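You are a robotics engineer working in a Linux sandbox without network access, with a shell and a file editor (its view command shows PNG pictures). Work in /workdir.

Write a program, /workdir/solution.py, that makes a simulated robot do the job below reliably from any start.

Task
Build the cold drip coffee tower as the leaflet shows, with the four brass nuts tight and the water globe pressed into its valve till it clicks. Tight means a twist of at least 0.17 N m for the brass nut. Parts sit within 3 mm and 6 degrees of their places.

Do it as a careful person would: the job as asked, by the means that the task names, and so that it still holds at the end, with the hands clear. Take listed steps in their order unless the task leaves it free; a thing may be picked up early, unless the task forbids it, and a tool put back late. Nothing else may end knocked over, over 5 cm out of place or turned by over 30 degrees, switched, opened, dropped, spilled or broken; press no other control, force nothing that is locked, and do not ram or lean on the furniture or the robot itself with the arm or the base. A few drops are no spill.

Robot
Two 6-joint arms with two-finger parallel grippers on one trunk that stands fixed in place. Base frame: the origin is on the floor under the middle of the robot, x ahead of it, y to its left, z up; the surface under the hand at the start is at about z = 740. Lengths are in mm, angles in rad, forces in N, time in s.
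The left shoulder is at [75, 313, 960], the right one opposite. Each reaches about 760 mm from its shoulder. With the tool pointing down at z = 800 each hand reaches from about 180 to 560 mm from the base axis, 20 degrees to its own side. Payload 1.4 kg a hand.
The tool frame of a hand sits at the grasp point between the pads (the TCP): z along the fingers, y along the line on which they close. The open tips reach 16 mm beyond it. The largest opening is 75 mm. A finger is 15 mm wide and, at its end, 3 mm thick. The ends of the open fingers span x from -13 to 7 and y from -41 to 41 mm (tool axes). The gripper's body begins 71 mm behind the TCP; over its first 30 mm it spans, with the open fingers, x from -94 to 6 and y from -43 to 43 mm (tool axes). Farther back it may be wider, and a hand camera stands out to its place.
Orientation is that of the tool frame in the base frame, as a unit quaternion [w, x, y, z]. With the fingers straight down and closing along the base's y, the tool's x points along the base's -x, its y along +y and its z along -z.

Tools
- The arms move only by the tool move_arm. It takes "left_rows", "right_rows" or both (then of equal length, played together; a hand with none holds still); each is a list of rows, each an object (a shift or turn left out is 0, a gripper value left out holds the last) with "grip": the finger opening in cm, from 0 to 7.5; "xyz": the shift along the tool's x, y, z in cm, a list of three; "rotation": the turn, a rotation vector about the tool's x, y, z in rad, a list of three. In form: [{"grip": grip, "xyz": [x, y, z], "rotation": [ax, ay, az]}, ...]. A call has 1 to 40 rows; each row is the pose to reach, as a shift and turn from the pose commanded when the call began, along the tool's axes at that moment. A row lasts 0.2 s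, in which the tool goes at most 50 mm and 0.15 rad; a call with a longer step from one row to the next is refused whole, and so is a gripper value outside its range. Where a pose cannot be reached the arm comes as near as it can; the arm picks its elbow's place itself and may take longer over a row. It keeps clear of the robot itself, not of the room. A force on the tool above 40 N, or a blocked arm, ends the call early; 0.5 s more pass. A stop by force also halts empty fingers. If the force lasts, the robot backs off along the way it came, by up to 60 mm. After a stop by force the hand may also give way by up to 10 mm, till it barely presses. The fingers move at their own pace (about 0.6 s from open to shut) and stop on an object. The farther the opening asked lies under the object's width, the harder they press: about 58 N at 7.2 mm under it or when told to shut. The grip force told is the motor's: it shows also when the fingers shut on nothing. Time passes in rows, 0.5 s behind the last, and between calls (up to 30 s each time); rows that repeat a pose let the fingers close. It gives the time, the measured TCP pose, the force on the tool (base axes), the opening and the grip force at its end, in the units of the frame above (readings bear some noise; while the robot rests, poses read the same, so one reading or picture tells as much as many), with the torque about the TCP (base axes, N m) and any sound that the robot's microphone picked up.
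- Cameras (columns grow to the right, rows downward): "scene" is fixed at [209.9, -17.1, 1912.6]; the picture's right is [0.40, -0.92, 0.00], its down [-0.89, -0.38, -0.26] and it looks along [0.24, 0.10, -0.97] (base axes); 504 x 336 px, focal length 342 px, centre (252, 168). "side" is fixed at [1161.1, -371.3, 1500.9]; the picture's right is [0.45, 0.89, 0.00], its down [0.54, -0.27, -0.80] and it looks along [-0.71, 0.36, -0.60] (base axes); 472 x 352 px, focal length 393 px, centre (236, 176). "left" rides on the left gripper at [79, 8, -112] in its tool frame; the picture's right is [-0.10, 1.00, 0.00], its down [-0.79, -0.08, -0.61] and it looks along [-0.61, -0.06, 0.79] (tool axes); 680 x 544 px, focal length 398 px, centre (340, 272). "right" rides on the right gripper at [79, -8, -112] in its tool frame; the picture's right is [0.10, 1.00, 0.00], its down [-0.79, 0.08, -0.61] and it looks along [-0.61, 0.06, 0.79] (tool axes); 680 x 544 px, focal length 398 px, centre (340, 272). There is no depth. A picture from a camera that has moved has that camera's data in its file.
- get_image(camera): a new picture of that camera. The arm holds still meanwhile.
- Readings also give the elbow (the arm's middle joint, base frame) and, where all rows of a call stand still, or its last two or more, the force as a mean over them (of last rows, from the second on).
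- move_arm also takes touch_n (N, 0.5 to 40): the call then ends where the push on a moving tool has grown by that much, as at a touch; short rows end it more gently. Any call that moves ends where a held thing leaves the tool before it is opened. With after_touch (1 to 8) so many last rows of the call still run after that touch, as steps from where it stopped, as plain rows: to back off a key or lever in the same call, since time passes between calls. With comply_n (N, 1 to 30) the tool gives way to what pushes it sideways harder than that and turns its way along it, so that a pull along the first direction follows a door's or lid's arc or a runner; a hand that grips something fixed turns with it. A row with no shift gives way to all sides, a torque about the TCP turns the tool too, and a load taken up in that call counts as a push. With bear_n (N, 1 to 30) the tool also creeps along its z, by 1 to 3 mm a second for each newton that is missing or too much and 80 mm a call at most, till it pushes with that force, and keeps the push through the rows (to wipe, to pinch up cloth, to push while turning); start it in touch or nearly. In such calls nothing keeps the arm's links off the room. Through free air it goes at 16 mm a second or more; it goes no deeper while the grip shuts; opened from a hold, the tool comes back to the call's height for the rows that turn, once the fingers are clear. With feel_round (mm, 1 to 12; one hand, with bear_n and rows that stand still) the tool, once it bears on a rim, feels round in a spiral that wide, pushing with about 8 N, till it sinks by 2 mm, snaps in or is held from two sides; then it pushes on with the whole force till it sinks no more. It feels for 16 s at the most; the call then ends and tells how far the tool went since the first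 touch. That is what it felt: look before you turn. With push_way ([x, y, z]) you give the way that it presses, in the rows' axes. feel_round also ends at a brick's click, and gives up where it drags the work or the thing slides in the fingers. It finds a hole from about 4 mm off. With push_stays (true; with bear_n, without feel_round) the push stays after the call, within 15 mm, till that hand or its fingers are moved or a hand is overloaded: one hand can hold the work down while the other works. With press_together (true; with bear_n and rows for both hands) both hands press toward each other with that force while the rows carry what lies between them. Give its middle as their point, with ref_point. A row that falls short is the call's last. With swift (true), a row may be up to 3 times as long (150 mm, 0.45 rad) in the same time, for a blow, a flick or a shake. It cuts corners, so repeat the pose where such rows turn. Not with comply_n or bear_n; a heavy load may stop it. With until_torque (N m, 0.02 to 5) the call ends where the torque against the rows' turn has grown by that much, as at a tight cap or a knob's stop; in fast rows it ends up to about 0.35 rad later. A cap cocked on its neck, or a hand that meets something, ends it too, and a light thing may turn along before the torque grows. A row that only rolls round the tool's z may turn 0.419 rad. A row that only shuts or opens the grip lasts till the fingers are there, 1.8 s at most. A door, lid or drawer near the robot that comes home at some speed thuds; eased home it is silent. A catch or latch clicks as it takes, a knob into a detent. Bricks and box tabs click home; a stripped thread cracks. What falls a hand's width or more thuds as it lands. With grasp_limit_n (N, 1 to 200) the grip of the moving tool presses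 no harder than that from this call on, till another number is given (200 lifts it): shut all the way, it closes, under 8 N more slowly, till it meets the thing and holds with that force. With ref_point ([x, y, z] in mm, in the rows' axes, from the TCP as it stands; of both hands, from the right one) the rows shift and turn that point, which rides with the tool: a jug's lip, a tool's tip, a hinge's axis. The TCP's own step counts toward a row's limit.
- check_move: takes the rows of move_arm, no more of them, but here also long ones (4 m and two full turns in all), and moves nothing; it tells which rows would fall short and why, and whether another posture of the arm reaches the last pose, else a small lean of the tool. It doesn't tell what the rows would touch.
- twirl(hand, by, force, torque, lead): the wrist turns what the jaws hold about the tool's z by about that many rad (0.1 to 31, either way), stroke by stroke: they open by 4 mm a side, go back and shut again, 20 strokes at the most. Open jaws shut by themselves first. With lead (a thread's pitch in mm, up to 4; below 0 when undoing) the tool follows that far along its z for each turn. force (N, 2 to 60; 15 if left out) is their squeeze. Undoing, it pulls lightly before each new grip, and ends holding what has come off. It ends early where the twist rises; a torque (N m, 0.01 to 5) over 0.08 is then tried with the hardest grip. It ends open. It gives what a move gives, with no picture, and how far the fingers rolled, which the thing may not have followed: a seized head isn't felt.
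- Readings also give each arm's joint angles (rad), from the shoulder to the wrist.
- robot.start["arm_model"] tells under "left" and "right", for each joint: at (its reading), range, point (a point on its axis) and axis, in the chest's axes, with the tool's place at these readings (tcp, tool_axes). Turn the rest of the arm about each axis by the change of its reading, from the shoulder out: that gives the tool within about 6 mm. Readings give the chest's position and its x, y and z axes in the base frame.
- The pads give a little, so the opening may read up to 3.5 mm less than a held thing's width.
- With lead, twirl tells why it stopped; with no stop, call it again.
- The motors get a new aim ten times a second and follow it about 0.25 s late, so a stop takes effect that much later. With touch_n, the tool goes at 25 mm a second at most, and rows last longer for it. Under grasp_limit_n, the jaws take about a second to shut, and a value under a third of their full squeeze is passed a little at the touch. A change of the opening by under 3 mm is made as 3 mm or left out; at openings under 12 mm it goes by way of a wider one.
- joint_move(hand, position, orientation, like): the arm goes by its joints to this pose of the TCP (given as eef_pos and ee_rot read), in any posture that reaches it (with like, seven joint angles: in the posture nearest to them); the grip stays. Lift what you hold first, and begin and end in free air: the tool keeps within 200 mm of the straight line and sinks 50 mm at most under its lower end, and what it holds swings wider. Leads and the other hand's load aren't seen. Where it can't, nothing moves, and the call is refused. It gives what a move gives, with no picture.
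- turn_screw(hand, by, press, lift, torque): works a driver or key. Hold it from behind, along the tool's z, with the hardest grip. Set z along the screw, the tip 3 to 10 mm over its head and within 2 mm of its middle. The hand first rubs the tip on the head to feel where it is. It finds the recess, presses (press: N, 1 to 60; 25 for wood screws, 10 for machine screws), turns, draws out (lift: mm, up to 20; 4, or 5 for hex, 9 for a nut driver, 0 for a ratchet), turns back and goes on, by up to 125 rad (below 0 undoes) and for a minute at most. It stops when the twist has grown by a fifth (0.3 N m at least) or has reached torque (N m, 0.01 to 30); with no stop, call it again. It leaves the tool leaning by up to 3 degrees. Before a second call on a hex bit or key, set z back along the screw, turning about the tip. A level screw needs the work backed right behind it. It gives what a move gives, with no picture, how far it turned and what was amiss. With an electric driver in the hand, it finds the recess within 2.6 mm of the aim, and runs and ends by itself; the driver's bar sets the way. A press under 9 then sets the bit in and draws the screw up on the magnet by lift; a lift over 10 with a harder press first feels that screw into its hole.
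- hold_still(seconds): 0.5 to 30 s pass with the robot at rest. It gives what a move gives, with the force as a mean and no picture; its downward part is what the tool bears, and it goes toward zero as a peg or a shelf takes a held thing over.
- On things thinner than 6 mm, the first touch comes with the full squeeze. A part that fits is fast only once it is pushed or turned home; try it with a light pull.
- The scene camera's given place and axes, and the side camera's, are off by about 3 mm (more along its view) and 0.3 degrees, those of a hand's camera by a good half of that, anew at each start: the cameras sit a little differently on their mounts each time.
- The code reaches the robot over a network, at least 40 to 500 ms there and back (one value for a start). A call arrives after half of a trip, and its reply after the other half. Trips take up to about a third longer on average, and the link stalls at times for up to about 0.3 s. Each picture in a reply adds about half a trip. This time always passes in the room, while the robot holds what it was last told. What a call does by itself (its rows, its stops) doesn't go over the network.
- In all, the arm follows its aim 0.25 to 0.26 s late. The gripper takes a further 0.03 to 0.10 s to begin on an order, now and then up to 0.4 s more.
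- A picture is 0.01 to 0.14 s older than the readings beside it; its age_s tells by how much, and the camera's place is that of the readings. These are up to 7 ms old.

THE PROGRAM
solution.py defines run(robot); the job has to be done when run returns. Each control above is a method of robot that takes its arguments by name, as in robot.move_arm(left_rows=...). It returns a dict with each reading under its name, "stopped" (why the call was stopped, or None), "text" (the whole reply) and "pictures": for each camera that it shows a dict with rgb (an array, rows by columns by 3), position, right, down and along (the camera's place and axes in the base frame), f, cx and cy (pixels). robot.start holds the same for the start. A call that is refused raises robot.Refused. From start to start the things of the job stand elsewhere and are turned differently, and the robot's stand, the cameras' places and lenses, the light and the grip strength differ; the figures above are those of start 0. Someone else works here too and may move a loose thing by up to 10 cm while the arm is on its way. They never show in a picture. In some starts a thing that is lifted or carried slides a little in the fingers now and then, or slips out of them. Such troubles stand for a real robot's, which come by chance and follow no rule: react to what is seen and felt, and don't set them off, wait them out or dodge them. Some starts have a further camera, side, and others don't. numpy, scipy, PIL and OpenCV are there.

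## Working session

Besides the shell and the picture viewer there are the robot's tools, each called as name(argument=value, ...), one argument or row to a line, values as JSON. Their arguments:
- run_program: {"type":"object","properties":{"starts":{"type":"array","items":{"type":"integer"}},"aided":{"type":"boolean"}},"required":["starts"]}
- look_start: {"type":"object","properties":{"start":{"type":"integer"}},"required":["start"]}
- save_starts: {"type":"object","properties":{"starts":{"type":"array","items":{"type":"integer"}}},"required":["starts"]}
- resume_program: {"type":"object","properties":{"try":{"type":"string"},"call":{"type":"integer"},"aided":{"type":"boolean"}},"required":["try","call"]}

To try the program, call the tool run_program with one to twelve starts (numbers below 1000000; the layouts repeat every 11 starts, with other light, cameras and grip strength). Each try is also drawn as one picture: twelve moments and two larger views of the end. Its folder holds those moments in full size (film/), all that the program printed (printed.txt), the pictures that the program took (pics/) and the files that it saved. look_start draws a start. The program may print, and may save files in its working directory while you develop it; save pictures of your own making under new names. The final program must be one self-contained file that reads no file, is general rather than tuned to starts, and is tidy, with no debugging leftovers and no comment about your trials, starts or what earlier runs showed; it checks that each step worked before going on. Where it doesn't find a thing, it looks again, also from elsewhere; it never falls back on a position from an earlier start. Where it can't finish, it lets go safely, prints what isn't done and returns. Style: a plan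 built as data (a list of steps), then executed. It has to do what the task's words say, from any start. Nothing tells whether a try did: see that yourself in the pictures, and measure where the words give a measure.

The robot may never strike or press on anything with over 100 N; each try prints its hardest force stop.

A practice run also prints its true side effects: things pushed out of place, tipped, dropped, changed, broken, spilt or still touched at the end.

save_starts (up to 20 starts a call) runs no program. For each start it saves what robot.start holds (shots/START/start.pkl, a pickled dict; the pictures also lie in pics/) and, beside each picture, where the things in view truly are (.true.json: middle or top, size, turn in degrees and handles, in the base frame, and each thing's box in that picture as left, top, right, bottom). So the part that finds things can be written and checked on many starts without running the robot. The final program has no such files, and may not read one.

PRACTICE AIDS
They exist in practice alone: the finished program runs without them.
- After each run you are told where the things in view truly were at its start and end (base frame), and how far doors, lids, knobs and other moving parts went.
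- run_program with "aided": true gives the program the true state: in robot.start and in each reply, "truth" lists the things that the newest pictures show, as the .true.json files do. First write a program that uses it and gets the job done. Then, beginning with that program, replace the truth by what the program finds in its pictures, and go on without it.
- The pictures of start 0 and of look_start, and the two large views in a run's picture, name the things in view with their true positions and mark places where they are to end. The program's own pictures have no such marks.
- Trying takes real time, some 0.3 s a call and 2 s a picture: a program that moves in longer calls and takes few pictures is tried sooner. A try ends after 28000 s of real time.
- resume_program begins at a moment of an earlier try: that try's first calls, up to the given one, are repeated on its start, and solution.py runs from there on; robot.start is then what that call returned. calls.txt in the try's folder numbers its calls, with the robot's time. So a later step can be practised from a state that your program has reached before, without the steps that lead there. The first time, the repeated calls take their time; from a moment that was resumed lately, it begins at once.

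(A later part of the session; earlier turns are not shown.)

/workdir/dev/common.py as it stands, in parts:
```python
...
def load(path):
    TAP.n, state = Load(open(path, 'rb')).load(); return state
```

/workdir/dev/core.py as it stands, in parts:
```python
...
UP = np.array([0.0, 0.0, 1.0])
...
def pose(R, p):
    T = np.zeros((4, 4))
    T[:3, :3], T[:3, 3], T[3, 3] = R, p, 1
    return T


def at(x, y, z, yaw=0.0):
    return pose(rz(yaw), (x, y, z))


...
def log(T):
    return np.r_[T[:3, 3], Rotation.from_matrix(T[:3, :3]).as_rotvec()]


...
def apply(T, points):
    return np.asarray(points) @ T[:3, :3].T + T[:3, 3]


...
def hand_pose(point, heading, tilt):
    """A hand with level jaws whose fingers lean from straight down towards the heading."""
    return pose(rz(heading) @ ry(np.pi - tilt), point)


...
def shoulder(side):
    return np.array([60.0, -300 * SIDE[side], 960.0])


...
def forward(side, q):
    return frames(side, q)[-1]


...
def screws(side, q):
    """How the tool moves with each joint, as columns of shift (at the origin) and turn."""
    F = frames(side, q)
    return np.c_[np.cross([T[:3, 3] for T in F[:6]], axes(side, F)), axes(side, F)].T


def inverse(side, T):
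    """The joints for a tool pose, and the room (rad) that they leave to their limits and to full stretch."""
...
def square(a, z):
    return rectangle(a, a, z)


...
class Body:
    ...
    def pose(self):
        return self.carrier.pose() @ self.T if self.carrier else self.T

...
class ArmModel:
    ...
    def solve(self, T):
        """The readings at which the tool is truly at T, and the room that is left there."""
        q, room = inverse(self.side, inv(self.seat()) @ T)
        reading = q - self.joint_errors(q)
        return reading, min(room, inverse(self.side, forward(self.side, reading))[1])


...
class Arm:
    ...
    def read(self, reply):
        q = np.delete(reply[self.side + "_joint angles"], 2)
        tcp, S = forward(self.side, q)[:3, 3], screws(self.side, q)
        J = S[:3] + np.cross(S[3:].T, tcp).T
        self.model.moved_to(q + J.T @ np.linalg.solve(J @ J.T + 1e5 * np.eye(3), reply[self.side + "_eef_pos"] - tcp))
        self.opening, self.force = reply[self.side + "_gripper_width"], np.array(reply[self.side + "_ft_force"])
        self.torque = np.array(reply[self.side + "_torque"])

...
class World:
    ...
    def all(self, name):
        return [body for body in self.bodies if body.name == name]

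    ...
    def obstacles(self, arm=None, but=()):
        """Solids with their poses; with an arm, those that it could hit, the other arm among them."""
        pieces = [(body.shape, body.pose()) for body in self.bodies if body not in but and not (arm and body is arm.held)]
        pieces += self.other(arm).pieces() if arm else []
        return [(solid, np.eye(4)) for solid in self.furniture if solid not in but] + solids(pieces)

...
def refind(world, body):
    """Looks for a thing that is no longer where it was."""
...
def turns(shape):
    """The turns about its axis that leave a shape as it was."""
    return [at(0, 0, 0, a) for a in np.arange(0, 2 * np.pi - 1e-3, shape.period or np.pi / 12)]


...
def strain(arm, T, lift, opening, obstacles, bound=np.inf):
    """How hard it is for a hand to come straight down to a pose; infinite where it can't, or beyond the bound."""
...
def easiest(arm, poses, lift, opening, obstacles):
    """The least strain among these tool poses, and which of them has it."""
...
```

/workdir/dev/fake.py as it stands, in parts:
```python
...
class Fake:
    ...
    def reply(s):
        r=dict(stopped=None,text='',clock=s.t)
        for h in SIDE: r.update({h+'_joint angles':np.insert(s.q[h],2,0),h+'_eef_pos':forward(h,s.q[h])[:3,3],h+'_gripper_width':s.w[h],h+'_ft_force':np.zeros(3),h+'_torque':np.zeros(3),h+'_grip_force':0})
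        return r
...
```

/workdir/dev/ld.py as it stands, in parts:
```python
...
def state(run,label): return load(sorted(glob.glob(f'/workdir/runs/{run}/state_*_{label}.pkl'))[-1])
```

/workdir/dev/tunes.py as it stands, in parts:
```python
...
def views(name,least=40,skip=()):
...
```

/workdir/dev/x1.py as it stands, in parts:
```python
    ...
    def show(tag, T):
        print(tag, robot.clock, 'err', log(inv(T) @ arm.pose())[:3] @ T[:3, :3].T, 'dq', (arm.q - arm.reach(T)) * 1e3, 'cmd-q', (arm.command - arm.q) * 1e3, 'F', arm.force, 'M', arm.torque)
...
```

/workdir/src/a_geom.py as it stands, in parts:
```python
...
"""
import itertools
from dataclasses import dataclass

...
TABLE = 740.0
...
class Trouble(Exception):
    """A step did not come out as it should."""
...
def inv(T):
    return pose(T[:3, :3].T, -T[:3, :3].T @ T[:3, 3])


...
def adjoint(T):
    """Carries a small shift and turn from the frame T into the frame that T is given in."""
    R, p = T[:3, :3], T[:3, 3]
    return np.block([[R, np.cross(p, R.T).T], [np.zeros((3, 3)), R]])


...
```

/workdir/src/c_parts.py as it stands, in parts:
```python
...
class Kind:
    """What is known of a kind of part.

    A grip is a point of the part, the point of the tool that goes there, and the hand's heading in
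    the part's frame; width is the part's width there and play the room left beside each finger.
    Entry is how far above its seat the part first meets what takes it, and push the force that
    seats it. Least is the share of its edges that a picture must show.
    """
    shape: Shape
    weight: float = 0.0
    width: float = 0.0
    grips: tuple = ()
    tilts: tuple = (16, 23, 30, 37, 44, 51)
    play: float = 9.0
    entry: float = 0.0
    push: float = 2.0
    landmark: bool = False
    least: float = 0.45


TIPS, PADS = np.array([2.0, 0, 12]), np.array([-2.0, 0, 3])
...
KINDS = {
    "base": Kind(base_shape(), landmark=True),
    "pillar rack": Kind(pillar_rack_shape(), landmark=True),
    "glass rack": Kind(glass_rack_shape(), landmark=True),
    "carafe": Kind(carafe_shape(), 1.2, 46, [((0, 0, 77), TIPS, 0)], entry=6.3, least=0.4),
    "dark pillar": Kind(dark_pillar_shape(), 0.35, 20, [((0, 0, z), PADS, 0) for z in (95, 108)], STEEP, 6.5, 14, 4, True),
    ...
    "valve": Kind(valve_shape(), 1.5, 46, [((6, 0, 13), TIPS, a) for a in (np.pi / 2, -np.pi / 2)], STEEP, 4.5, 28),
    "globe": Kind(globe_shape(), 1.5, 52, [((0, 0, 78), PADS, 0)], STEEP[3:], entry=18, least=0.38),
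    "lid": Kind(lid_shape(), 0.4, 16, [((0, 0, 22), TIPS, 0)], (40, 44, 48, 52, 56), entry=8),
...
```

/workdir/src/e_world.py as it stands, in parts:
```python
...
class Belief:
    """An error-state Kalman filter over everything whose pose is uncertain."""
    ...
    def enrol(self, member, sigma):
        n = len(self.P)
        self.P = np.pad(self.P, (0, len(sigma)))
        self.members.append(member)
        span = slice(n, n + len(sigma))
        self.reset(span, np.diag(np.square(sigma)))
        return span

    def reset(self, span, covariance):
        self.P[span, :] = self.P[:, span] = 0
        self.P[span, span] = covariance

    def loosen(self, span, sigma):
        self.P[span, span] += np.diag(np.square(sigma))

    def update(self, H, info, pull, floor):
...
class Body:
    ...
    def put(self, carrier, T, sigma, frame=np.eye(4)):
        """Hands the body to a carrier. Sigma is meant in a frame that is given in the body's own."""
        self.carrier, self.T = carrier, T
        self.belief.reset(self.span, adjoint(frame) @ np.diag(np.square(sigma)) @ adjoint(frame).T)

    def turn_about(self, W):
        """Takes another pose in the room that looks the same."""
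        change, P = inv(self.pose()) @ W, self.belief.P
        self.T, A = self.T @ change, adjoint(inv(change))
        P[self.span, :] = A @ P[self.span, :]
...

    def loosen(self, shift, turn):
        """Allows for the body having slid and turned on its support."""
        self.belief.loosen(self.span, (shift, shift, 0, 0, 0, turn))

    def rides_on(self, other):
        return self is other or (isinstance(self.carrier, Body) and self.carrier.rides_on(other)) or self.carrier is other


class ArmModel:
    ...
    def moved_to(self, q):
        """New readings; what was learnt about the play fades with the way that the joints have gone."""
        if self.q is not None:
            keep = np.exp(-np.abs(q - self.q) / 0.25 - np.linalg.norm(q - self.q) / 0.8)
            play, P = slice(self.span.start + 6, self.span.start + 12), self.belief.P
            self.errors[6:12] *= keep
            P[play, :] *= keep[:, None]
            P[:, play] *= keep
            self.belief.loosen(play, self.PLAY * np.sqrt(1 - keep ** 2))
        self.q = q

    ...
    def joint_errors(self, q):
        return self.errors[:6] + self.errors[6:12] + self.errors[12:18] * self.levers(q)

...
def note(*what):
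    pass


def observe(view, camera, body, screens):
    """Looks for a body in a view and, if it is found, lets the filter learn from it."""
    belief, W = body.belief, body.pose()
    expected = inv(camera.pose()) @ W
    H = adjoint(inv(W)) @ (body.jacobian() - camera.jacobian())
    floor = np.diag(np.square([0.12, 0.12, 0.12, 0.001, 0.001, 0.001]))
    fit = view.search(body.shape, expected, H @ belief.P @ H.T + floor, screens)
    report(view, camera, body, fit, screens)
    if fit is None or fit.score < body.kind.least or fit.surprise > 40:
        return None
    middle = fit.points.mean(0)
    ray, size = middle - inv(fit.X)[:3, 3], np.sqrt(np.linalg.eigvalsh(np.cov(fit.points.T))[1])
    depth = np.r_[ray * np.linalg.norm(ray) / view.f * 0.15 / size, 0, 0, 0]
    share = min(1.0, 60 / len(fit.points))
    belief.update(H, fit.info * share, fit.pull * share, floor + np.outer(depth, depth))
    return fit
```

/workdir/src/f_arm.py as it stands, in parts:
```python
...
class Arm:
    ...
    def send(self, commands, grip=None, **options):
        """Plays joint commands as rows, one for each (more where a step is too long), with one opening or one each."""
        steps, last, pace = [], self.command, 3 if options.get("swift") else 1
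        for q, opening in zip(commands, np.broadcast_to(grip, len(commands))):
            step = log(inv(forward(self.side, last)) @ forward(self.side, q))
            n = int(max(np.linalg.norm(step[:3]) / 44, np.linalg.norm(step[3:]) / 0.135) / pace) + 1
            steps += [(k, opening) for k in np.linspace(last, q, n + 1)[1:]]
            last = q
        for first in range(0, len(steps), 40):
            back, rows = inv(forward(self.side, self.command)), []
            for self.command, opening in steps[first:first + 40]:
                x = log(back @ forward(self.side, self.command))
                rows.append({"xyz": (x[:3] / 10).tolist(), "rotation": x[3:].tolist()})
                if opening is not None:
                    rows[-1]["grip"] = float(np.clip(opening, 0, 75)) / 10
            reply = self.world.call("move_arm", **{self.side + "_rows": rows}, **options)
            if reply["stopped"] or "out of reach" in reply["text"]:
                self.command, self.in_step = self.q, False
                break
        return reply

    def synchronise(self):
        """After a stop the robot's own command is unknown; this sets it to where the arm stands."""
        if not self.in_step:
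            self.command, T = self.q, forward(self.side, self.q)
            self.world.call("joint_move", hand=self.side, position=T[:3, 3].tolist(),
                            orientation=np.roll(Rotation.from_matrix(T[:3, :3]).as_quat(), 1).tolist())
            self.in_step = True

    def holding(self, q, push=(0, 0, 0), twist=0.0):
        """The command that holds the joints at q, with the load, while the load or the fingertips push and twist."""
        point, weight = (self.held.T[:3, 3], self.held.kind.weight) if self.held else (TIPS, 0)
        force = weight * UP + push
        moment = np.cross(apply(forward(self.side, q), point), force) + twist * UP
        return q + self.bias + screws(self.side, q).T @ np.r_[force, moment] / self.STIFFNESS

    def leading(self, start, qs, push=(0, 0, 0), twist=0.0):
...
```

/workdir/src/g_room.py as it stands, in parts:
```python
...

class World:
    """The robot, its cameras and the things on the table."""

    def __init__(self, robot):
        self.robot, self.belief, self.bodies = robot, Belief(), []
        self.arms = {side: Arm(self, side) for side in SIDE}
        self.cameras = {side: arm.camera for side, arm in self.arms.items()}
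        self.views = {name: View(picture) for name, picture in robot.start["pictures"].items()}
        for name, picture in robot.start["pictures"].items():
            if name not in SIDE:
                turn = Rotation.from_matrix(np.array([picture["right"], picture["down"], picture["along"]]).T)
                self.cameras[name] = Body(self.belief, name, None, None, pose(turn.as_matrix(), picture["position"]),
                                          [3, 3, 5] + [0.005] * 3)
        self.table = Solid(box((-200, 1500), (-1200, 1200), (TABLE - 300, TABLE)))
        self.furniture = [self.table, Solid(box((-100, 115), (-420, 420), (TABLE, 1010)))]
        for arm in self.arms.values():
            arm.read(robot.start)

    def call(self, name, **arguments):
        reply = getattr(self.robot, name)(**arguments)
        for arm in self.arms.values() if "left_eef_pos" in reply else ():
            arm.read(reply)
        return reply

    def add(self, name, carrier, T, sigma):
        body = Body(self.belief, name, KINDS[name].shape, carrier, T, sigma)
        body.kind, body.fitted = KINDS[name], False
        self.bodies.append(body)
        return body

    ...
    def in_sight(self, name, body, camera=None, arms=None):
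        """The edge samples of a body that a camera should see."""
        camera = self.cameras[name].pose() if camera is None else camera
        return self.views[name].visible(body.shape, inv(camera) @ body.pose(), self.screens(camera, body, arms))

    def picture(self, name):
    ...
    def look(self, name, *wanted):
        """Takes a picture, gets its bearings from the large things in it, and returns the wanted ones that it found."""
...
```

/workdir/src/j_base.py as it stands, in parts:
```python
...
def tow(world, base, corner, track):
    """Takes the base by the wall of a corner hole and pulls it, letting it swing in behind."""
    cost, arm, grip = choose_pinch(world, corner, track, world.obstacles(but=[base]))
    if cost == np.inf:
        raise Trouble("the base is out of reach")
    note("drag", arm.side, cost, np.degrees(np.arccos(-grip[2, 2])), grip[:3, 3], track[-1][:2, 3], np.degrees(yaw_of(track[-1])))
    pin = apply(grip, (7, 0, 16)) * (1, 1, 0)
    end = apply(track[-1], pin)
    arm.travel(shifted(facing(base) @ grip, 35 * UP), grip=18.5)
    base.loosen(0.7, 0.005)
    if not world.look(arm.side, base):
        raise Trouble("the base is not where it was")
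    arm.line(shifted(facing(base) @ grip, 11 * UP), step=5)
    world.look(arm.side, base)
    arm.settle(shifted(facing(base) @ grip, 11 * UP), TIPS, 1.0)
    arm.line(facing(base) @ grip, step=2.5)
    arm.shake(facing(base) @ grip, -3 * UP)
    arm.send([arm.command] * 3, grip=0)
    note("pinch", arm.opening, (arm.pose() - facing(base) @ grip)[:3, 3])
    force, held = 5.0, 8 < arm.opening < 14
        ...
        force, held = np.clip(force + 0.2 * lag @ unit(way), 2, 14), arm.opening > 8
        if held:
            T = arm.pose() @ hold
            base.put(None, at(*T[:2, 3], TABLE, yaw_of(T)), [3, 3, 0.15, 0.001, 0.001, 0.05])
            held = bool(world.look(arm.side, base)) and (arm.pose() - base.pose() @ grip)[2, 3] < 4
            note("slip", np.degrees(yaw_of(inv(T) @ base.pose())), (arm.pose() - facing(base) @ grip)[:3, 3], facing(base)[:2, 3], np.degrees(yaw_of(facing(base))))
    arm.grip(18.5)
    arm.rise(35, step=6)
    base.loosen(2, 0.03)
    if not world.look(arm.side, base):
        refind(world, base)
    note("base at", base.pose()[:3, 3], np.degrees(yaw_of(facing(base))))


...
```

```bash
cd /workdir && cat src/k_nuts.py src/z_plan.py; cat dev/common.py dev/x4.py dev/x6.py dev/x7.py dev/build.py dev/r.sh dev/o.sh dev/ld.py
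```

```text
# ------------------------------------------------------------------------- screwing and pressing
# The hands can't point straight down on top of the tower, so a leaning hand swings about the nut.

PITCH, CLEAR, LIGHT = 1.0, 38.0, 20.5
TIGHT, AIMED = 0.35, 0.45       # N m as read, which includes about 0.1 of the joints' friction


def swing(arm, nut, tilt, turn, lift=0.0):
    """The tool pose on a nut, with the heading turned by so much from the line of the arm."""
    point = apply(nut.pose(), (0, 0, 8.3 + lift))
    radial = np.arctan2(*(point - shoulder(arm.side))[1::-1])
    return hand_pose(point, radial + turn, tilt) @ at(*-TIPS)


def choose_swing(world, nut):
    """The arm and tilt that give a wide stroke about a nut, and half of that stroke's angle."""
    obstacles, choices = world.obstacles(but=[nut]), []
    for arm, tilt in itertools.product(world.arms.values(), np.radians((30, 37, 44, 51, 58))):
        for half in np.arange(1.15, 0.3, -0.05):
            if all(strain(arm, swing(arm, nut, tilt, s * (half + 0.03)), 5, CLEAR, obstacles) < np.inf for s in (1, -1)):
                choices.append((half - 0.6 * tilt, arm.side, tilt, half))
                break
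    if not choices:
        raise Trouble("no hand can turn the nut")
    _, side, tilt, half = max(choices)
    return world.arms[side], tilt, half


def strokes(arm, nut, tilt, half, count, down):
    """Runs a nut down with a light grip, which slips once the nut is home."""
    commands, grips = [arm.command], [CLEAR]
    for _ in range(count):
        nut.T[2, 3] = max(nut.T[2, 3] - PITCH * half / np.pi, down)
        ahead, back = ([arm.reach(swing(arm, nut, tilt, way * half * np.cos(a))) for a in np.linspace(0, np.pi, n)]
                       for way, n in ((1, 13), (-1, 10)))
        for qs, push, grip in ((ahead, -UP, LIGHT), (back, 0 * UP, CLEAR)):
            commands += commands[-1:] + arm.leading(qs[0], qs[1:], push)[:-1]
            grips += [grip] * len(qs)
    if arm.send(commands[1:] + commands[-1:], grip=grips[1:] + [CLEAR], swift=True)["stopped"]:
        raise Trouble("the hand was stopped at a nut")


def wrench(arm, nut, tilt, half):
    """Turns a nut with the full grip, a little at a time, till it resists. Returns the most that it took."""
    turns, twist, most = np.arange(0.6 * half, -0.6 * half, -0.05), 0.0, 0.0
    arm.follow([arm.reach(swing(arm, nut, tilt, turn)) for turn in np.linspace(half, turns[0], 5)])
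    arm.shake(swing(arm, nut, tilt, turns[0]))
    arm.grip(0)
    for turn in turns[1:]:
        arm.send(arm.leading(arm.q, [arm.reach(swing(arm, nut, tilt, turn))], twist=-1000 * max(twist - 0.1, 0)))
        twist = (arm.torque - np.cross(arm.pose()[:3, :3] @ TIPS, arm.force) / 1000)[2]
        most = max(most, twist)
        note("twist", turn, twist, arm.force, arm.opening)
        if twist > AIMED:
            break
    # The pillar has turned along in its holes; going back a little centres it again.
    arm.follow([arm.reach(swing(arm, nut, tilt, turn + back)) for back in (0.05, 0.1, 0.15)])
    arm.grip(CLEAR)
    arm.follow([arm.reach(swing(arm, nut, tilt, turn)) for turn in np.linspace(turn + 0.15, half, 10)])
    return most


def tighten(world, name, pillar, seat):
    nut, down = next(nut for nut in world.all(name) if nut.carrier is pillar), seat[2, 3]
    arm, tilt, half = choose_swing(world, nut)
    note("swing", arm.side, np.degrees(tilt), half)

    def thread_left():
        nut.put(pillar, at(0, 0, nut.T[2, 3]), [0.25, 0.25, 1.2, 0.004, 0.004, 0.01])
        if not world.look(arm.side, nut):
            raise Trouble("a nut is not on its stud")
        note("thread", nut.T[:3, 3], (arm.pose() - swing(arm, nut, tilt, half))[:3, 3])
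        return nut.T[2, 3] - down

    arm.travel(swing(arm, nut, tilt, 0.7 * half, 25), grip=CLEAR)
    left = thread_left()
    arm.line(swing(arm, nut, tilt, 0.7 * half), step=5)
    arm.follow([arm.reach(swing(arm, nut, tilt, turn)) for turn in np.linspace(0.7 * half, half, 4)])
    for _ in range(8):
        count = int(max(left, 0) / PITCH * np.pi / half) + 2
        strokes(arm, nut, tilt, half, min(count, 7), down)
        left = thread_left()
        if count <= 7 and left < 0.9 and wrench(arm, nut, tilt, half) > TIGHT:
            break
    else:
        raise Trouble("a nut does not get tight")
    arm.line(swing(arm, nut, tilt, 0.8 * half, 28), step=8)
    return nut


def press(arm):
    """Pushes the held part straight down and eases off again, harder each time, till it clicks."""
    q, start = arm.q, arm.pose()
    for force in range(13, 42, 4):
        ramp = np.linspace(arm.holding(q), arm.holding(q, -force * UP), force // 3 + 2)
        reply = arm.send([*ramp, ramp[-1], ramp[-1], *ramp[::-1]])
        note("press", force, arm.force, arm.torque, (arm.pose() - start)[:3, 3], np.degrees(log(inv(start) @ arm.pose())[3:]), arm.opening, reply["stopped"],
             [l for l in reply["text"].split("\n") if not l.startswith(("clock", "left", "right", "chest"))], set(reply) - set(arm.world.robot.start))
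        if "click" in reply["text"]:
            return True
        if reply["stopped"]:
            return False


# ---------------------------------------------------------------------------------- the plan
# A step is a label, a skill, the kind of part, the label of what it sits on, and its seat there.

PLAN = [
    ("carafe", fit, "carafe", "base", at(0, 0, 24)),
    *[(f"dark pillar {k}", fit, "dark pillar", "base", at(*CORNERS[k] + 24 * UP)) for k in (0, 2, 1, 3)],
    ("lower shelf", fit, "shelf", "base", at(0, 0, 144)),
    ("cup", fit, "cup", "lower shelf", at(0, 0, 12)),
    ("filter", fit, "filter", "cup", at(0, 0, 4)),
    *[(f"pale pillar {k}", fit, "pale pillar", f"dark pillar {k}", at(0, 0, 132)) for k in (0, 2, 1, 3)],
    ("upper shelf", fit, "shelf", "base", at(0, 0, 266)),
    *[(f"nut {k}", fit, "nut", f"pale pillar {k}", at(0, 0, 122)) for k in range(4)],
    ("valve", fit, "valve", "base", at(0, 0, 278)),
    ("globe", fit, "globe", "valve", at(0, 0, 21)),
    ("lid", fit, "lid", "globe", at(0, 0, 76.5)),
]
import sys, pickle, time, traceback
np.set_printoptions(precision=2, suppress=True, linewidth=200)
class Tap:
    "counts and logs the robot's calls"
    def __init__(s, robot):
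        s.r, s.start, s.Refused, s.log, s.n, s.clock = robot, robot.start, robot.Refused, [], 0, 0
    def __getattr__(s, name):
        def f(**k):
            s.n += 1
            r = getattr(s.r, name)(**k)
            s.clock = r.get('clock', s.clock)
            s.log.append((s.n, name, k, {a: b for a, b in r.items() if a != 'pictures'}))
            return r
        return f
    def save(s):
        pickle.dump(s.log, open('log.pkl', 'wb'))
def true_things(robot):
    tr = {}
    for t in robot.start['truth']:
        if all(np.linalg.norm(np.subtract(t['centre'], u['centre'])) > 5 for u in tr.get(t['name'], [])):
            tr.setdefault(t['name'], []).append(t)
    return tr
def aim(side, target, dist, heading, tilt, uv=(340, 130)):
    T = hand_pose((0, 0, 0), heading, tilt); C = T @ mount(side)
    d = unit(C[:3, :3] @ [(uv[0] - 340) / 398.5, (uv[1] - 272) / 398.5, 1])
    return shifted(T, np.array(target) - d * dist - C[:3, 3])
SHOTS = []
def note(*a): print(f'[{TAP.n} t{TAP.clock:.0f}]', *[round(float(x), 2) if isinstance(x, (float, np.floating)) else x for x in a])
def report(view, camera, body, fit, screens):
    ok = fit is not None and fit.score >= body.kind.least and fit.surprise <= 40
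    exp0 = inv(camera.pose()) @ body.pose()
    d = camera.pose()[:3, :3] @ (fit.X[:3, 3] - exp0[:3, 3]) if fit else None
    print(f'      {camera.name} {body.name}', 'ok' if ok else 'NO', f'{fit.score:.2f} s{fit.surprise:.0f} n{len(fit.points)} d{d.round(1)}' if fit else '')
    X = fit.X if fit else exp0; e = view.visible(body.shape, X, screens)
    SHOTS.append(dict(n=TAP.n, cam=camera.name, name=body.name, ok=ok, X=X, exp=exp0, C=camera.pose(), score=fit.score if fit else 0, px=view.trace(e, X)[0].astype(np.float32), screens=[(s.hull.points[s.hull.vertices].astype(np.float32), T) for s, T in screens]))
def guarded(f):
    def run(robot):
        global TAP
        out = sys.stdout; sys.stdout = open('out.txt', 'w', buffering=1); TAP = tap = Tap(robot); t = time.time()
        try: f(tap)
        except Exception as e: traceback.print_exc(file=sys.stdout); print(repr(e), file=out)
        tap.save(); pickle.dump(SHOTS, open('shots.pkl', 'wb')); print('calls', tap.n, 'clock', tap.clock, 'real', round(time.time() - t), file=out); sys.stdout = out
    return run
class Keep(pickle.Pickler):
    def persistent_id(s, o):
        if isinstance(o, type) and globals().get(o.__name__) is o and o.__module__ == Tap.__module__: return ('cls', o.__name__)
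        if isinstance(o, Tap): return ('robot',)
        if isinstance(o, View): return ('view', cv2.imencode('.png', o.rgb if o.rgb.shape[1] < 600 else o.rgb * 0)[1].tobytes(), o.f, *map(float, o.centre + .5))
        for n, k in KINDS.items():
            if o is k: return ('kind', n)
            if o is k.shape: return ('shape', n)
class Load(pickle.Unpickler):
    def persistent_load(s, p):
        if p[0] == 'view': return View(dict(rgb=cv2.imdecode(np.frombuffer(p[1], np.uint8), 1), f=p[2], cx=p[3], cy=p[4]))
        return {'cls': lambda: globals()[p[1]], 'robot': lambda: TAP, 'kind': lambda: KINDS[p[1]], 'shape': lambda: KINDS[p[1]].shape}[p[0]]()
def keep(label, *state):
    Keep(open(f'state_{TAP.n}_{label.replace(" ", "_")}.pkl', 'wb')).dump((TAP.n, state))
def load(path):
    TAP.n, state = Load(open(path, 'rb')).load(); return state
@guarded
def run(robot):
    w = World(robot); survey(w); keep('survey', w, {}); done = {'base': bring_base(w)}; keep('base', w, done)
    for label, skill, name, on, seat in PLAN[:3]:
        done[label] = skill(w, name, done[on], seat); keep(label, w, done)
@guarded
def run(robot):
    w, done = load(STATE)
    for label, skill, name, on, seat in PLAN:
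        if label not in done:
            done[label] = skill(w, name, done[on], seat); keep(label, w, done)
        if label == 'upper shelf': break
@guarded
def run(robot):
    w, done = load(STATE)
    shelf = done['upper shelf']; shelf.turn_about(shelf.pose() @ at(0, 0, 0, np.pi * (shelf.T[0, 0] < 0)))
    done['valve'] = fit(w, 'valve', shelf, at(0, 0, 12)); keep('valve', w, done)
    done['globe'] = fit(w, 'globe', done['valve'], at(0, 0, 26)); keep('globe', w, done)
    for k in range(2):
        done['globe'].belief.loosen(done['globe'].span, [1, 1, 3, .01, .01, 0]); w.look('left', done['valve'], done['globe']); note(done['globe'].T[:3, 3])
    done['lid'] = fit(w, 'lid', done['globe'], at(0, 0, 76.5)); keep('lid', w, done)
#!/usr/bin/env python3
"build.py [tail.py]: src/*.py -> dev/core.py ; solution.py = core + dev tail, or the final file"
import glob,sys
src=''.join(open(f).read() for f in sorted(glob.glob('/workdir/src/*.py')))
open('/workdir/dev/core.py','w').write(src)
if len(sys.argv)>1:
    tail='' if sys.argv[1]=='final' else '\n\n'+''.join(open(f).read() for f in sys.argv[1:])
    open('/workdir/solution.py','w').write(src.rstrip()+'\n'+tail)
#!/bin/bash
# r.sh run label tail.py : builds solution.py to resume from a checkpoint
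f=$(ls /workdir/runs/$1/state_*_$2.pkl | tail -1); echo "STATE = '$f'" > /tmp/state.py
cd /workdir && python3 dev/build.py dev/common.py /tmp/state.py dev/$3; echo $f
#!/bin/bash
# o.sh run [from-pattern] [lines]: the notes of a run
grep -v '^      ' /workdir/runs/$1/out.txt | sed 's/  */ /g;s/\[ /[/g;s/ \]/]/g' | sed -n "/${2:-.}/,\$p" | head -${3:-60} | cut -c1-200
"loads a checkpoint offline"
import glob,sys,io,contextlib
exec(open('/workdir/dev/core.py').read()); exec(open('/workdir/dev/common.py').read())
class _T: n=0; clock=0
TAP=_T()
def state(run,label): return load(sorted(glob.glob(f'/workdir/runs/{run}/state_*_{label}.pkl'))[-1])
```

```bash
cd /workdir && ls runs | tail -30; dev/o.sh 022_start0 "fit globe" 40; python3 - <<'E'
import pickle,numpy as np
np.set_printoptions(precision=3,suppress=True,linewidth=200)
L=pickle.load(open('/workdir/runs/022_start0/log.pkl','rb'))
for n,name,k,r in L:
    if r.get('stopped') or r.get('heard'):
        print(n,name,len(k.get('left_rows',k.get('right_rows',[]))),r['stopped'],r.get('heard'));print(r['text'][:1500])
E
```

```text
008_start2
008_start3
008_start4
008_start5
008_start6
008_start7
008_start8
008_start9
009_start0
009_start4
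010_start0
010_start4
011_start0
011_start4
011_start7
012_start0
012_start4
012_start7
013_start0
013_start4
013_start5
014_start0
015_start0
016_start0
017_start0
018_start0
019_start0
020_start0
021_start0
022_start0
[518 t1039] fit globe right 0.59 72.0
[523 t1049] pick miss [2.05 -1.46 -0.57] [0.08 0.44 0.01]
[527 t1058] closed 50.8 [-3.99 0.14 0.66] [-0.37 -0.82 0.1]
[528 t1060] lifted 50.6 [-0.1 0. -3.8]
[537 t1075] aligned [-1.13 -0.18 -1.44] [-0.26 0.04 0.03]
[541 t1086] gap [-0.05 1.35 2.71] [0.6 0. -0.01] [2.5 2. 1.3]
[542 t1089] gap [-0.45 1.8 1.54] [0.35 -0.01 0.04] [-1.9 -2. -1.3]
[542 t1089] gap [-0.45 1.8 1.54] [0.35 -0.01 0.04] [-1.9 -2. -1.3]
[543 t1091] gap [0.56 1.79 1.2] [0.33 0.08 0.08] [1.3 1.1 2.6]
[543 t1091] gap [0.56 1.79 1.2] [0.33 0.08 0.08] [1.3 1.1 2.6]
[544 t1092] gap [0.7 2.04 2.03] [0.43 0.07 0.03] [-0.1 -0.2 -1.]
[545 t1096] press 13 [-3.4 -2.3 -4.] [0.04 -0.08 0.] [-0.32 0.45 -0.17] [-0.07 0.02 -0.14] 50.6 None [] {"right joints allow a turn about the tool's z of"}
[546 t1100] press 17 [-3.7 -2.2 -4.5] [-0.01 -0.13 -0.04] [0.42 0.8 -0.35] [-0.24 0.06 -0.09] 50.6 None [] {"right joints allow a turn about the tool's z of"}
[547 t1104] press 21 [0.1 -0.1 -2.1] [0.07 -0.08 0.07] [-0.22 0.61 0.07] [-0.07 -0.01 -0.15] 50.6 None [] {"right joints allow a turn about the tool's z of"}
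[548 t1109] press 25 [3.6 2.5 3.2] [-0.15 0.15 0.03] [-0.04 0.26 -1.15] [-0.16 0.01 -0.23] 50.6 None ['heard: snap'] {'heard', "right joints allow a turn about the tool's z of"}
[549 t1112] press 29 [-4.1 -3.3 1.1] [-0.17 0.23 0.05] [4.35 5.66 -1.36] [-0.57 -1.47 -0.94] 50.8 stopped in row 13 (right hand): the arm was blocked; the commanded pose is now the measured one ['stop
[554 t1116] placed globe [0.12 0.91 0.13] [0.6 0.07 0.19]
[555 t1116] [0.08 0.59 26.31]
[556 t1116] [0.13 0.28 26.34]
[556 t1116] fit lid right 0.69 52.0
[561 t1126] pick miss [-0.2 0.24 0.02] [-0.12 0.02 -0.07]
[562 t1128] closed 14.8 [-0.5 -0.25 0.31] [-0.02 -0.13 -0.06]
[563 t1129] lifted 14.8 [-0.2 -0.3 -3.9]
[573 t1150] aligned [0.69 0.65 0.3] [-0.02 -0.09 0.18]
[574 t1152] gap [-0.18 0.12 2.07] [0.44 -0.15 0.24] [3.8 3. 4.1]
[575 t1154] gap [-0.73 0.63 -0.65] [-0.18 -0.03 0.28] [-0.3 -1.3 0.5]
[576 t1155] gap [-0.15 0.67 0.05] [-0.17 0. 0.23] [-4.6 -3.1 -4.9]
[580 t1158] placed lid [0.89 0.12 0.] [0.13 -0.03 0.01]
548 move_arm 22 None snap
clock: 1109.0
left_eef_pos: [485.4, 147.2, 1104.6]
left_ee_rot: [0.374, 0.539, 0.709, -0.258]
left_ft_force: [-1.3, -0.4, -0.8]
left_torque: [0.05, -0.01, 0.01]
left_gripper_width: 57.8
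left_grip_force: 0.1
left_joint angles: [0.127, 0.4, 0.0, 1.011, 1.197, 0.75, -0.935]
left_elbow: [182.0, 284.1, 1203.0]
right_eef_pos: [415.7, 9.9, 1129.8]
right_ee_rot: [0.549, -0.332, 0.726, 0.249]
right_ft_force: [3.6, 2.5, 3.2]
right_torque: [-0.15, 0.15, 0.03]
right_gripper_width: 50.6
right_grip_force: 57.8
right_joint angles: [0.654, -0.065, 0.0, 1.817, 0.101, 1.379, -0.058]
right_elbow: [62.0, -298.0, 1222.9]
right joints allow a turn about the tool's z of: [2.094, -1.92]
chest position: [-0.0, 0.1, 960.1]
chest axes: [[1.0, 0.0, 0.0], [0.0, 1.0, 0.0], [0.0, 0.0, 1.0]]
heard: snap
549 move_arm 24 stopped in row 13 (right hand): the arm was blocked; the commanded pose is now the measured one None
clock: 1112.1
left_eef_pos: [485.6, 147.8, 1104.6]
left_ee_rot: [0.374, 0.539, 0.71, -0.258]
left_ft_force: [-0.7, -0.7, -1.0]
left_torque: [0.0, 0.01, 0.05]
left_gripper_width: 57.8
left_grip_force: 0.1
left_joint angles: [0.126, 0.4, 0.0, 1.011, 1.197, 0.752, -0.935]
left_elbow: [182.0, 285.0, 1203.0]
right_eef_pos: [420.0, 15.2, 1129.6]
right_ee_rot: [0.558, -0.335, 0.716, 0.253]
right_ft_force: [-4.1, -3.3, 1.1]
right_torque: [-0.17, 0.23, 0.05]
right_gripper_width: 50.8
right_grip_force: 58.3
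right_joint angles: [0.656, -0.051, 0.0, 1.826, 0.051, 1.372, -0.065]
right_elbow: [65.1, -296.0, 1224.0]
right joints allow a turn about the tool's z of: [2.094, -1.92]
chest position: [-0.1, 0.1, 960.1]
chest axes: [[1.0, 0.0, 0.0001], [0.0, 1.0, 0.0], [-0.0001, 0.0, 1.0]]
stops so far: 1
stopped in row 13 (right hand): the arm was blocked; the commanded pose is now the measured one
```

```bash
cd /workdir && dev/o.sh 016_start0 . 200 | grep -E "fit|placed|base at|drag" | head -60; cat runs/016_start0/printed.txt | tail -5; cat dev/dry.py dev/fake.py | head -120
```

```text
[197 t0] fit dark pillar left 0.37 23.0
[224 t443] placed dark pillar [-0.04 -0.06 0.76] [0.04 -0.11 0.12]
[224 t443] fit dark pillar left 0.44 30.0
[254 t510] placed dark pillar [0.13 0.24 0.24] [0.03 0.01 0.25]
[254 t510] fit dark pillar left 0.36 23.0
[280 t560] placed dark pillar [0.03 -0.29 0.39] [-0.24 0. 0.03]
[280 t560] fit shelf left 0.45 37.0
[303 t598] placed shelf [0.32 -0.37 0.52] [-0.15 -0. -0.02]
[303 t598] fit cup right 0.57 58.0
[333 t666] placed cup [-0.01 -0.17 -0.11] [0.01 0. -0.16]
[333 t666] fit filter right 0.41 44.0
[361 t726] placed filter [1.39 0.58 -0.39] [0.12 -0.13 0.04]
[361 t726] fit pale pillar left 0.64 51.0
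[391 t786] placed pale pillar [0.13 -0.47 -0.03] [0.08 0.04 -0.04]
[391 t786] fit pale pillar left 0.5 30.0
[415 t827] placed pale pillar [-0.12 0.31 -0.27] [0.05 -0.03 0.19]
[415 t827] fit pale pillar left 0.55 44.0
[440 t883] placed pale pillar [-0.3 -0.13 0.05] [0.2 -0.05 0.28]
[440 t883] fit pale pillar left 0.44 30.0
[463 t921] placed pale pillar [-0.31 -0.25 -0.24] [0.03 0.02 -0.14]
[463 t921] fit shelf left 0.45 37.0
[491 t979] placed shelf [-0.11 -0.33 0.03] [0.05 0.08 0.1]
calls 491 clock 979.0 real 1502
"dry run of the whole plan with perfect perception: tests the planners"
import sys,core
from fake import *
T0=time.time()
def note(*a):
    if a[0] in('fit','aside','drag','base at'): print(f'  [{time.time()-T0:.0f}s t{R.t:.0f}]',*[round(float(x),2) if isinstance(x,(float,np.floating)) else x for x in a],flush=True)
core.note=note
core.World.look=lambda w,name,*wanted:list(wanted)
core.Arm.FRICTION=np.zeros(6);core.Arm.STIFFNESS=np.ones(6)*1e12
def grip(arm,opening):
    if opening==0: opening=R.width
    arm.synchronise();return arm.send([arm.q],grip=opening)
core.Arm.grip=grip
_pick=core.pick
def pick(w,arm,body,g): R.width=body.kind.width;_pick(w,arm,body,g)
core.pick=pick
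def tow(w,base,corner,track):
    c,arm,g=core.choose_pinch(w,corner,track,w.obstacles(but=[base]));print('  tow',corner[:2],arm and arm.side,round(c,2),track[0][:2,3].round(),round(np.degrees(yaw_of(track[0]))),'->',track[-1][:2,3].round(),round(np.degrees(yaw_of(track[-1]))),f'{time.time()-T0:.0f}s');base.T=track[-1]
core.tow=tow
for st in map(int,sys.argv[1:]):
    R=Fake(st);w=World(R);print('start',st)
    try:
        survey(w);done={'base':bring_base(w)}
        if len(sys.argv)<4:
          for label,skill,name,on,seat in PLAN: done[label]=skill(w,name,done[on],seat)
    except Trouble as e:
        import traceback;print('TROUBLE',e,[f.name for f in traceback.extract_tb(e.__traceback__)])
"kinematic stand-in for the robot: no pictures but those of a recorded run; for testing planners"
from an import *
class Fake:
    class Refused(Exception): pass
    def __init__(s,start):
        s.start=pickle.load(open(f'/workdir/shots/{start}/start.pkl','rb'));s.st=start
        s.q={h:np.delete(s.start[h+'_joint angles'],2) for h in SIDE};s.w={h:75 for h in SIDE};s.t=0
    def reply(s):
        r=dict(stopped=None,text='',clock=s.t)
        for h in SIDE: r.update({h+'_joint angles':np.insert(s.q[h],2,0),h+'_eef_pos':forward(h,s.q[h])[:3,3],h+'_gripper_width':s.w[h],h+'_ft_force':np.zeros(3),h+'_torque':np.zeros(3),h+'_grip_force':0})
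        return r
    def joint_move(s,hand,position,orientation):
        s.q[hand]=inverse(hand,pose(Rotation.from_quat(np.roll(orientation,-1)).as_matrix(),position))[0];return s.reply()
    def move_arm(s,**k):
        for h in SIDE:
            if h+'_rows' in k:
                r=k[h+'_rows'][-1];s.q[h]=inverse(h,forward(h,s.q[h])@exp(np.r_[np.array(r['xyz'])*10,r['rotation']]))[0];s.w[h]=r.get('grip',s.w[h]/10)*10;s.t+=.2*len(k[h+'_rows'])+.7
        return s.reply()
    def get_image(s,camera):
        if camera=='scene': return dict(pictures={camera:pic(sorted(glob.glob(f'/workdir/runs/008_start{s.st}/pics/*_scene.png'))[1])})
        p=dict(s.start['pictures'][camera]);p['rgb']=p['rgb']*0;return dict(pictures={camera:p})
```

```bash
cd /workdir/dev && export OMP_NUM_THREADS=1 OPENBLAS_NUM_THREADS=1 && python3 build.py && cat > /tmp/p.py <<'E'
exec(open('ld.py').read())
w,done=state('022_start0','valve')
g=w.all('globe')[0]; v=done['valve']; print(v.pose()[:3,3])
seat=v.pose()@at(0,0,26); obs=w.obstacles(but=[g])
for side,arm in w.arms.items():
  print(side)
  for tilt in (44,51,58,65,72,80,88):
    row=[]
    for d in range(-75,76,15):
        p=apply(seat,(0,0,78)); radial=np.arctan2(*(p-shoulder(side))[1::-1])
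        T=hand_pose(p,radial+np.radians(d),np.radians(tilt))@at(*-PADS)
        s=strain(arm,T,32,70,obs)
        q,room=arm.model.solve(T); tau=screws(side,q).T@np.r_[UP,np.cross(p,UP)]
        cmd=q-30*tau/arm.STIFFNESS; r2=inverse(side,forward(side,cmd))[1]
        row.append(f'{np.abs(tau[3:]).max():4.0f}/{s:4.2f}/{r2:5.2f}' if s<np.inf else '       -       ')
    print(tilt,*row)
print('pick')
for side,arm in w.arms.items():
  for tilt in (44,51,58,65,72,80,88):
    grip=hand_pose((0,0,78),0,np.radians(tilt))@at(*-PADS)
    print(side,tilt,easiest(arm,[g.pose()@t@grip for t in turns(g.shape)],32,70,obs))
E
python3 /tmp/p.py
```

```text
[ 411.89    2.97 1017.78]
left
44        -               -               -               -         133/0.74/ 0.08  139/0.54/ 0.10  134/0.74/ 0.08        -               -               -               -       
51        -               -               -         134/0.47/ 0.18  155/0.25/ 0.25  163/0.20/ 0.26  156/0.26/ 0.24  136/0.48/ 0.17        -               -               -       
58        -               -         112/0.69/ 0.20  150/0.32/ 0.36  175/0.17/ 0.41  184/0.13/ 0.42  176/0.18/ 0.41  152/0.34/ 0.35  115/0.70/ 0.20        -               -       
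65        -               -         122/0.55/ 0.41  164/0.29/ 0.55  192/0.14/ 0.58  203/0.09/ 0.58  193/0.15/ 0.58  166/0.31/ 0.54  125/0.58/ 0.41        -               -       
72        -         123/1.11/ 0.24  131/0.56/ 0.66  176/0.29/ 0.77  206/0.12/ 0.77  218/0.07/ 0.76  208/0.14/ 0.76  178/0.32/ 0.75  134/0.61/ 0.64  121/1.11/ 0.26        -       
80        -         112/1.16/ 0.58  140/0.63/ 0.65  185/0.32/ 0.89  219/0.13/ 0.87  232/0.08/ 0.84  220/0.15/ 0.87  188/0.35/ 0.83  143/0.68/ 0.59  111/1.26/ 0.51        -       
88        -          97/1.59/ 0.25  146/0.80/ 0.48  191/0.42/ 0.80  227/0.16/ 0.72  241/0.20/ 0.69  228/0.30/ 0.72  194/0.51/ 0.74  148/0.74/ 0.43   99/1.72/ 0.22        -       
right
44        -               -               -               -               -         134/0.81/ 0.12        -               -               -               -               -       
51        -               -               -         130/0.58/ 0.19  150/0.29/ 0.27  158/0.23/ 0.29  151/0.29/ 0.27  131/0.55/ 0.20        -               -               -       
58        -               -         108/0.82/ 0.21  146/0.35/ 0.37  170/0.18/ 0.44  179/0.13/ 0.45  171/0.18/ 0.44  147/0.34/ 0.39  110/0.76/ 0.24        -               -       
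65        -               -         118/0.59/ 0.42  160/0.30/ 0.56  187/0.15/ 0.61  197/0.10/ 0.62  188/0.15/ 0.62  162/0.30/ 0.59  121/0.58/ 0.45        -               -       
72        -         121/1.30/ 0.25  127/0.56/ 0.66  171/0.30/ 0.78  201/0.13/ 0.79  213/0.08/ 0.79  203/0.13/ 0.81  173/0.30/ 0.80  130/0.57/ 0.70  114/1.15/ 0.31        -       
80        -         111/1.13/ 0.56  136/0.63/ 0.63  181/0.33/ 0.87  214/0.13/ 0.91  227/0.08/ 0.87  215/0.13/ 0.90  184/0.32/ 0.86  140/0.63/ 0.60   98/1.15/ 0.51        -       
88        -          91/1.53/ 0.27  141/0.69/ 0.46  187/0.35/ 0.77  222/0.15/ 0.76  236/0.09/ 0.72  223/0.15/ 0.75  189/0.43/ 0.77  145/0.81/ 0.45   97/1.50/ 0.20        -       
pick
left 44 (inf, 0)
left 51 (inf, 0)
left 58 (inf, 0)
left 65 (inf, 0)
left 72 (inf, 0)
left 80 (inf, 0)
left 88 (inf, 0)
right 44 (inf, 0)
right 51 (np.float64(0.6922263075139552), 5)
right 58 (np.float64(0.23977591513403254), 5)
right 65 (np.float64(0.1552717950613073), 5)
right 72 (np.float64(0.1216799313784315), 5)
right 80 (np.float64(0.10661585169923511), 5)
right 88 (np.float64(0.28315143683477684), 5)
```

```bash
cd /workdir && cp -r src /tmp/src_022 && python3 - <<'E'
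import re
def sub(f,a,b,n=1):
    s=open(f).read(); assert s.count(a)>=1,(f,a); open(f,'w').write(s.replace(a,b) if n==0 else s.replace(a,b,n))
# kinds
sub('src/c_parts.py','''    seats it. Least is the share of its edges that a picture must show.''','''    seats it; one that snaps in needs far more. Least is the share of its edges that a picture must show.''')
sub('src/c_parts.py','''    least: float = 0.45
''','''    least: float = 0.45
    snaps: bool = False
''')
sub('src/c_parts.py','entry=18, least=0.38)','entry=18, least=0.38, snaps=True)')
# observe with a limit
sub('src/e_world.py','def observe(view, camera, body, screens):','def observe(view, camera, body, screens, surprise):')
sub('src/e_world.py','fit.surprise > 40','fit.surprise > surprise')
# arm
sub('src/f_arm.py','''            self.world.call("joint_move", hand=self.side, position=T[:3, 3].tolist(),
                            orientation=np.roll(Rotation.from_matrix(T[:3, :3]).as_quat(), 1).tolist())
''','''            with contextlib.suppress(self.world.robot.Refused):
                self.world.call("joint_move", hand=self.side, position=T[:3, 3].tolist(), like=np.insert(self.q, 2, 0).tolist(),
                                orientation=np.roll(Rotation.from_matrix(T[:3, :3]).as_quat(), 1).tolist())
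''')
sub('src/a_geom.py','import itertools\n','import contextlib\nimport itertools\n')
sub('src/f_arm.py','''                self.command, self.in_step = self.q, False
                break
        return reply
''','''                note("STOP", self.side, reply["stopped"], self.opening, self.force, reply.get("heard"))
                self.command, self.in_step = self.q, False
                break
        if self.held and self.opening < self.held.kind.width - 6:
            body, self.held = self.held, None
            body.put(None, at(*body.pose()[:2, 3], TABLE), ON_TABLE)
            body.doubted = True
            raise Trouble(f"the {body.name} slipped from the fingers")
        return reply
''')
sub('src/f_arm.py','''        force = weight * UP + push
        moment = np.cross(apply(forward(self.side, q), point), force) + twist * UP
        return q + self.bias + screws(self.side, q).T @ np.r_[force, moment] / self.STIFFNESS
''','''        return q + self.bias + self.give(q, point, weight * UP + push, twist)

    def give(self, q, point, force, twist=0.0):
        """How far the joints lag when a point of the tool exerts a force and a twist about the vertical."""
        true = q + self.model.joint_errors(q)
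        moment = np.cross(apply(forward(self.side, true), point), force) + twist * UP
        return screws(self.side, true).T @ np.r_[force, moment] / self.STIFFNESS
''')
# room
sub('src/g_room.py','''        self.robot, self.belief, self.bodies = robot, Belief(), []
''','''        self.robot, self.belief, self.bodies, self.mishaps = robot, Belief(), [], 0
''')
sub('src/g_room.py','''        body.kind, body.fitted = KINDS[name], False
''','''        body.kind, body.fitted, body.doubted, body.tried = KINDS[name], False, False, []
''')
sub('src/g_room.py','''        camera = self.cameras[name]
        return observe(self.views[name], camera, body, self.screens(camera.pose(), body))
''','''        """Looks for a body in a camera's last picture; for a held one, also where it may have slid to."""
        camera = self.cameras[name]
        screens = self.screens(camera.pose(), body)
        if isinstance(body.carrier, ArmModel):
            if observe(self.views[name], camera, body, screens, 16):
                return True
            note("SLID?", name, body.name)
            body.loosen(SLID, inv(body.T))
        return observe(self.views[name], camera, body, screens, 40)
''')
sub('src/g_room.py','''class World:''','''# Spreads of a shift and a turn.
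ON_TABLE = np.array([9, 9, 0.15, 0.001, 0.001, 0.06])
NUDGED = np.array([0.7, 0.7, 0, 0, 0, 0.005])
SEATED = np.array([0.5, 0.5, 0.4, 0.004, 0.004, 0.01])
ASKEW = np.array([3, 3, 5, 0.05, 0.05, 0.05])
IN_RACK = np.array([0.5, 0.5, 0.2, 0.006, 0.006, 0.02])
IN_HAND = np.array([0.8, 0.4, 0.8, 0.008, 0.02, 0.008])
SLID = np.array([3, 0.3, 3, 0.01, 0.07, 0.01])


class World:''')
sub('src/e_world.py','''        self.carrier, self.T = carrier, T
        self.belief.reset(self.span, adjoint(frame) @ np.diag(np.square(sigma)) @ adjoint(frame).T)
''','''        self.carrier, self.T = carrier, T
        self.belief.forget(self.span)
        self.loosen(sigma, frame)

    def loosen(self, sigma, frame=np.eye(4)):
        self.belief.loosen(self.span, adjoint(frame) * sigma)
''')
sub('src/e_world.py','''    def loosen(self, shift, turn):
        """Allows for the body having slid and turned on its support."""
        self.belief.loosen(self.span, (shift, shift, 0, 0, 0, turn))

''','')
sub('src/e_world.py','''        self.reset(span, np.diag(np.square(sigma)))
        return span

    def reset(self, span, covariance):
        self.P[span, :] = self.P[:, span] = 0
        self.P[span, span] = covariance

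    def loosen(self, span, sigma):
        self.P[span, span] += np.diag(np.square(sigma))
''','''        self.loosen(span, np.diag(sigma))
        return span

    def forget(self, span):
        self.P[span, :] = self.P[:, span] = 0

    def loosen(self, span, root):
        self.P[span, span] += root @ root.T
''')
sub('src/e_world.py','self.belief.loosen(play, self.PLAY * np.sqrt(1 - keep ** 2))','self.belief.loosen(play, np.diag(self.PLAY * np.sqrt(1 - keep ** 2)))')
sub('src/j_base.py','base.loosen(0.7, 0.005)','base.loosen(NUDGED)')
sub('src/j_base.py','''        raise Trouble("the base is not where it was")''','''        raise base.missed()''')
sub('src/j_base.py','''    base.loosen(2, 0.03)
    if not world.look(arm.side, base):
        refind(world, base)
''','''    base.loosen(4 * NUDGED)
    if not world.look(arm.side, base):
        raise base.missed()
''')
sub('src/e_world.py','''    def rides_on(self, other):''','''    def missed(self):
        """Puts the body's place in doubt, and returns the trouble to raise."""
        self.doubted = True
        return Trouble(f"the {self.name} is not where it should be")

    def rides_on(self, other):''')
E
grep -n "rides_on" src/*.py; grep -h -i -A12 "start and end\|truly" runs/00[4-8]_start3/*.txt | head -5; ls runs/008_start3
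```

```text
src/e_world.py:73:    def rides_on(self, other):
src/e_world.py:74:        return self is other or (isinstance(self.carrier, Body) and self.carrier.rides_on(other)) or self.carrier is other
src/h_find.py:54:    riders = [other for other in world.bodies if other.rides_on(body)]
calls.txt
film
film.png
log.pkl
out.txt
pics
printed.txt
solution.py
```

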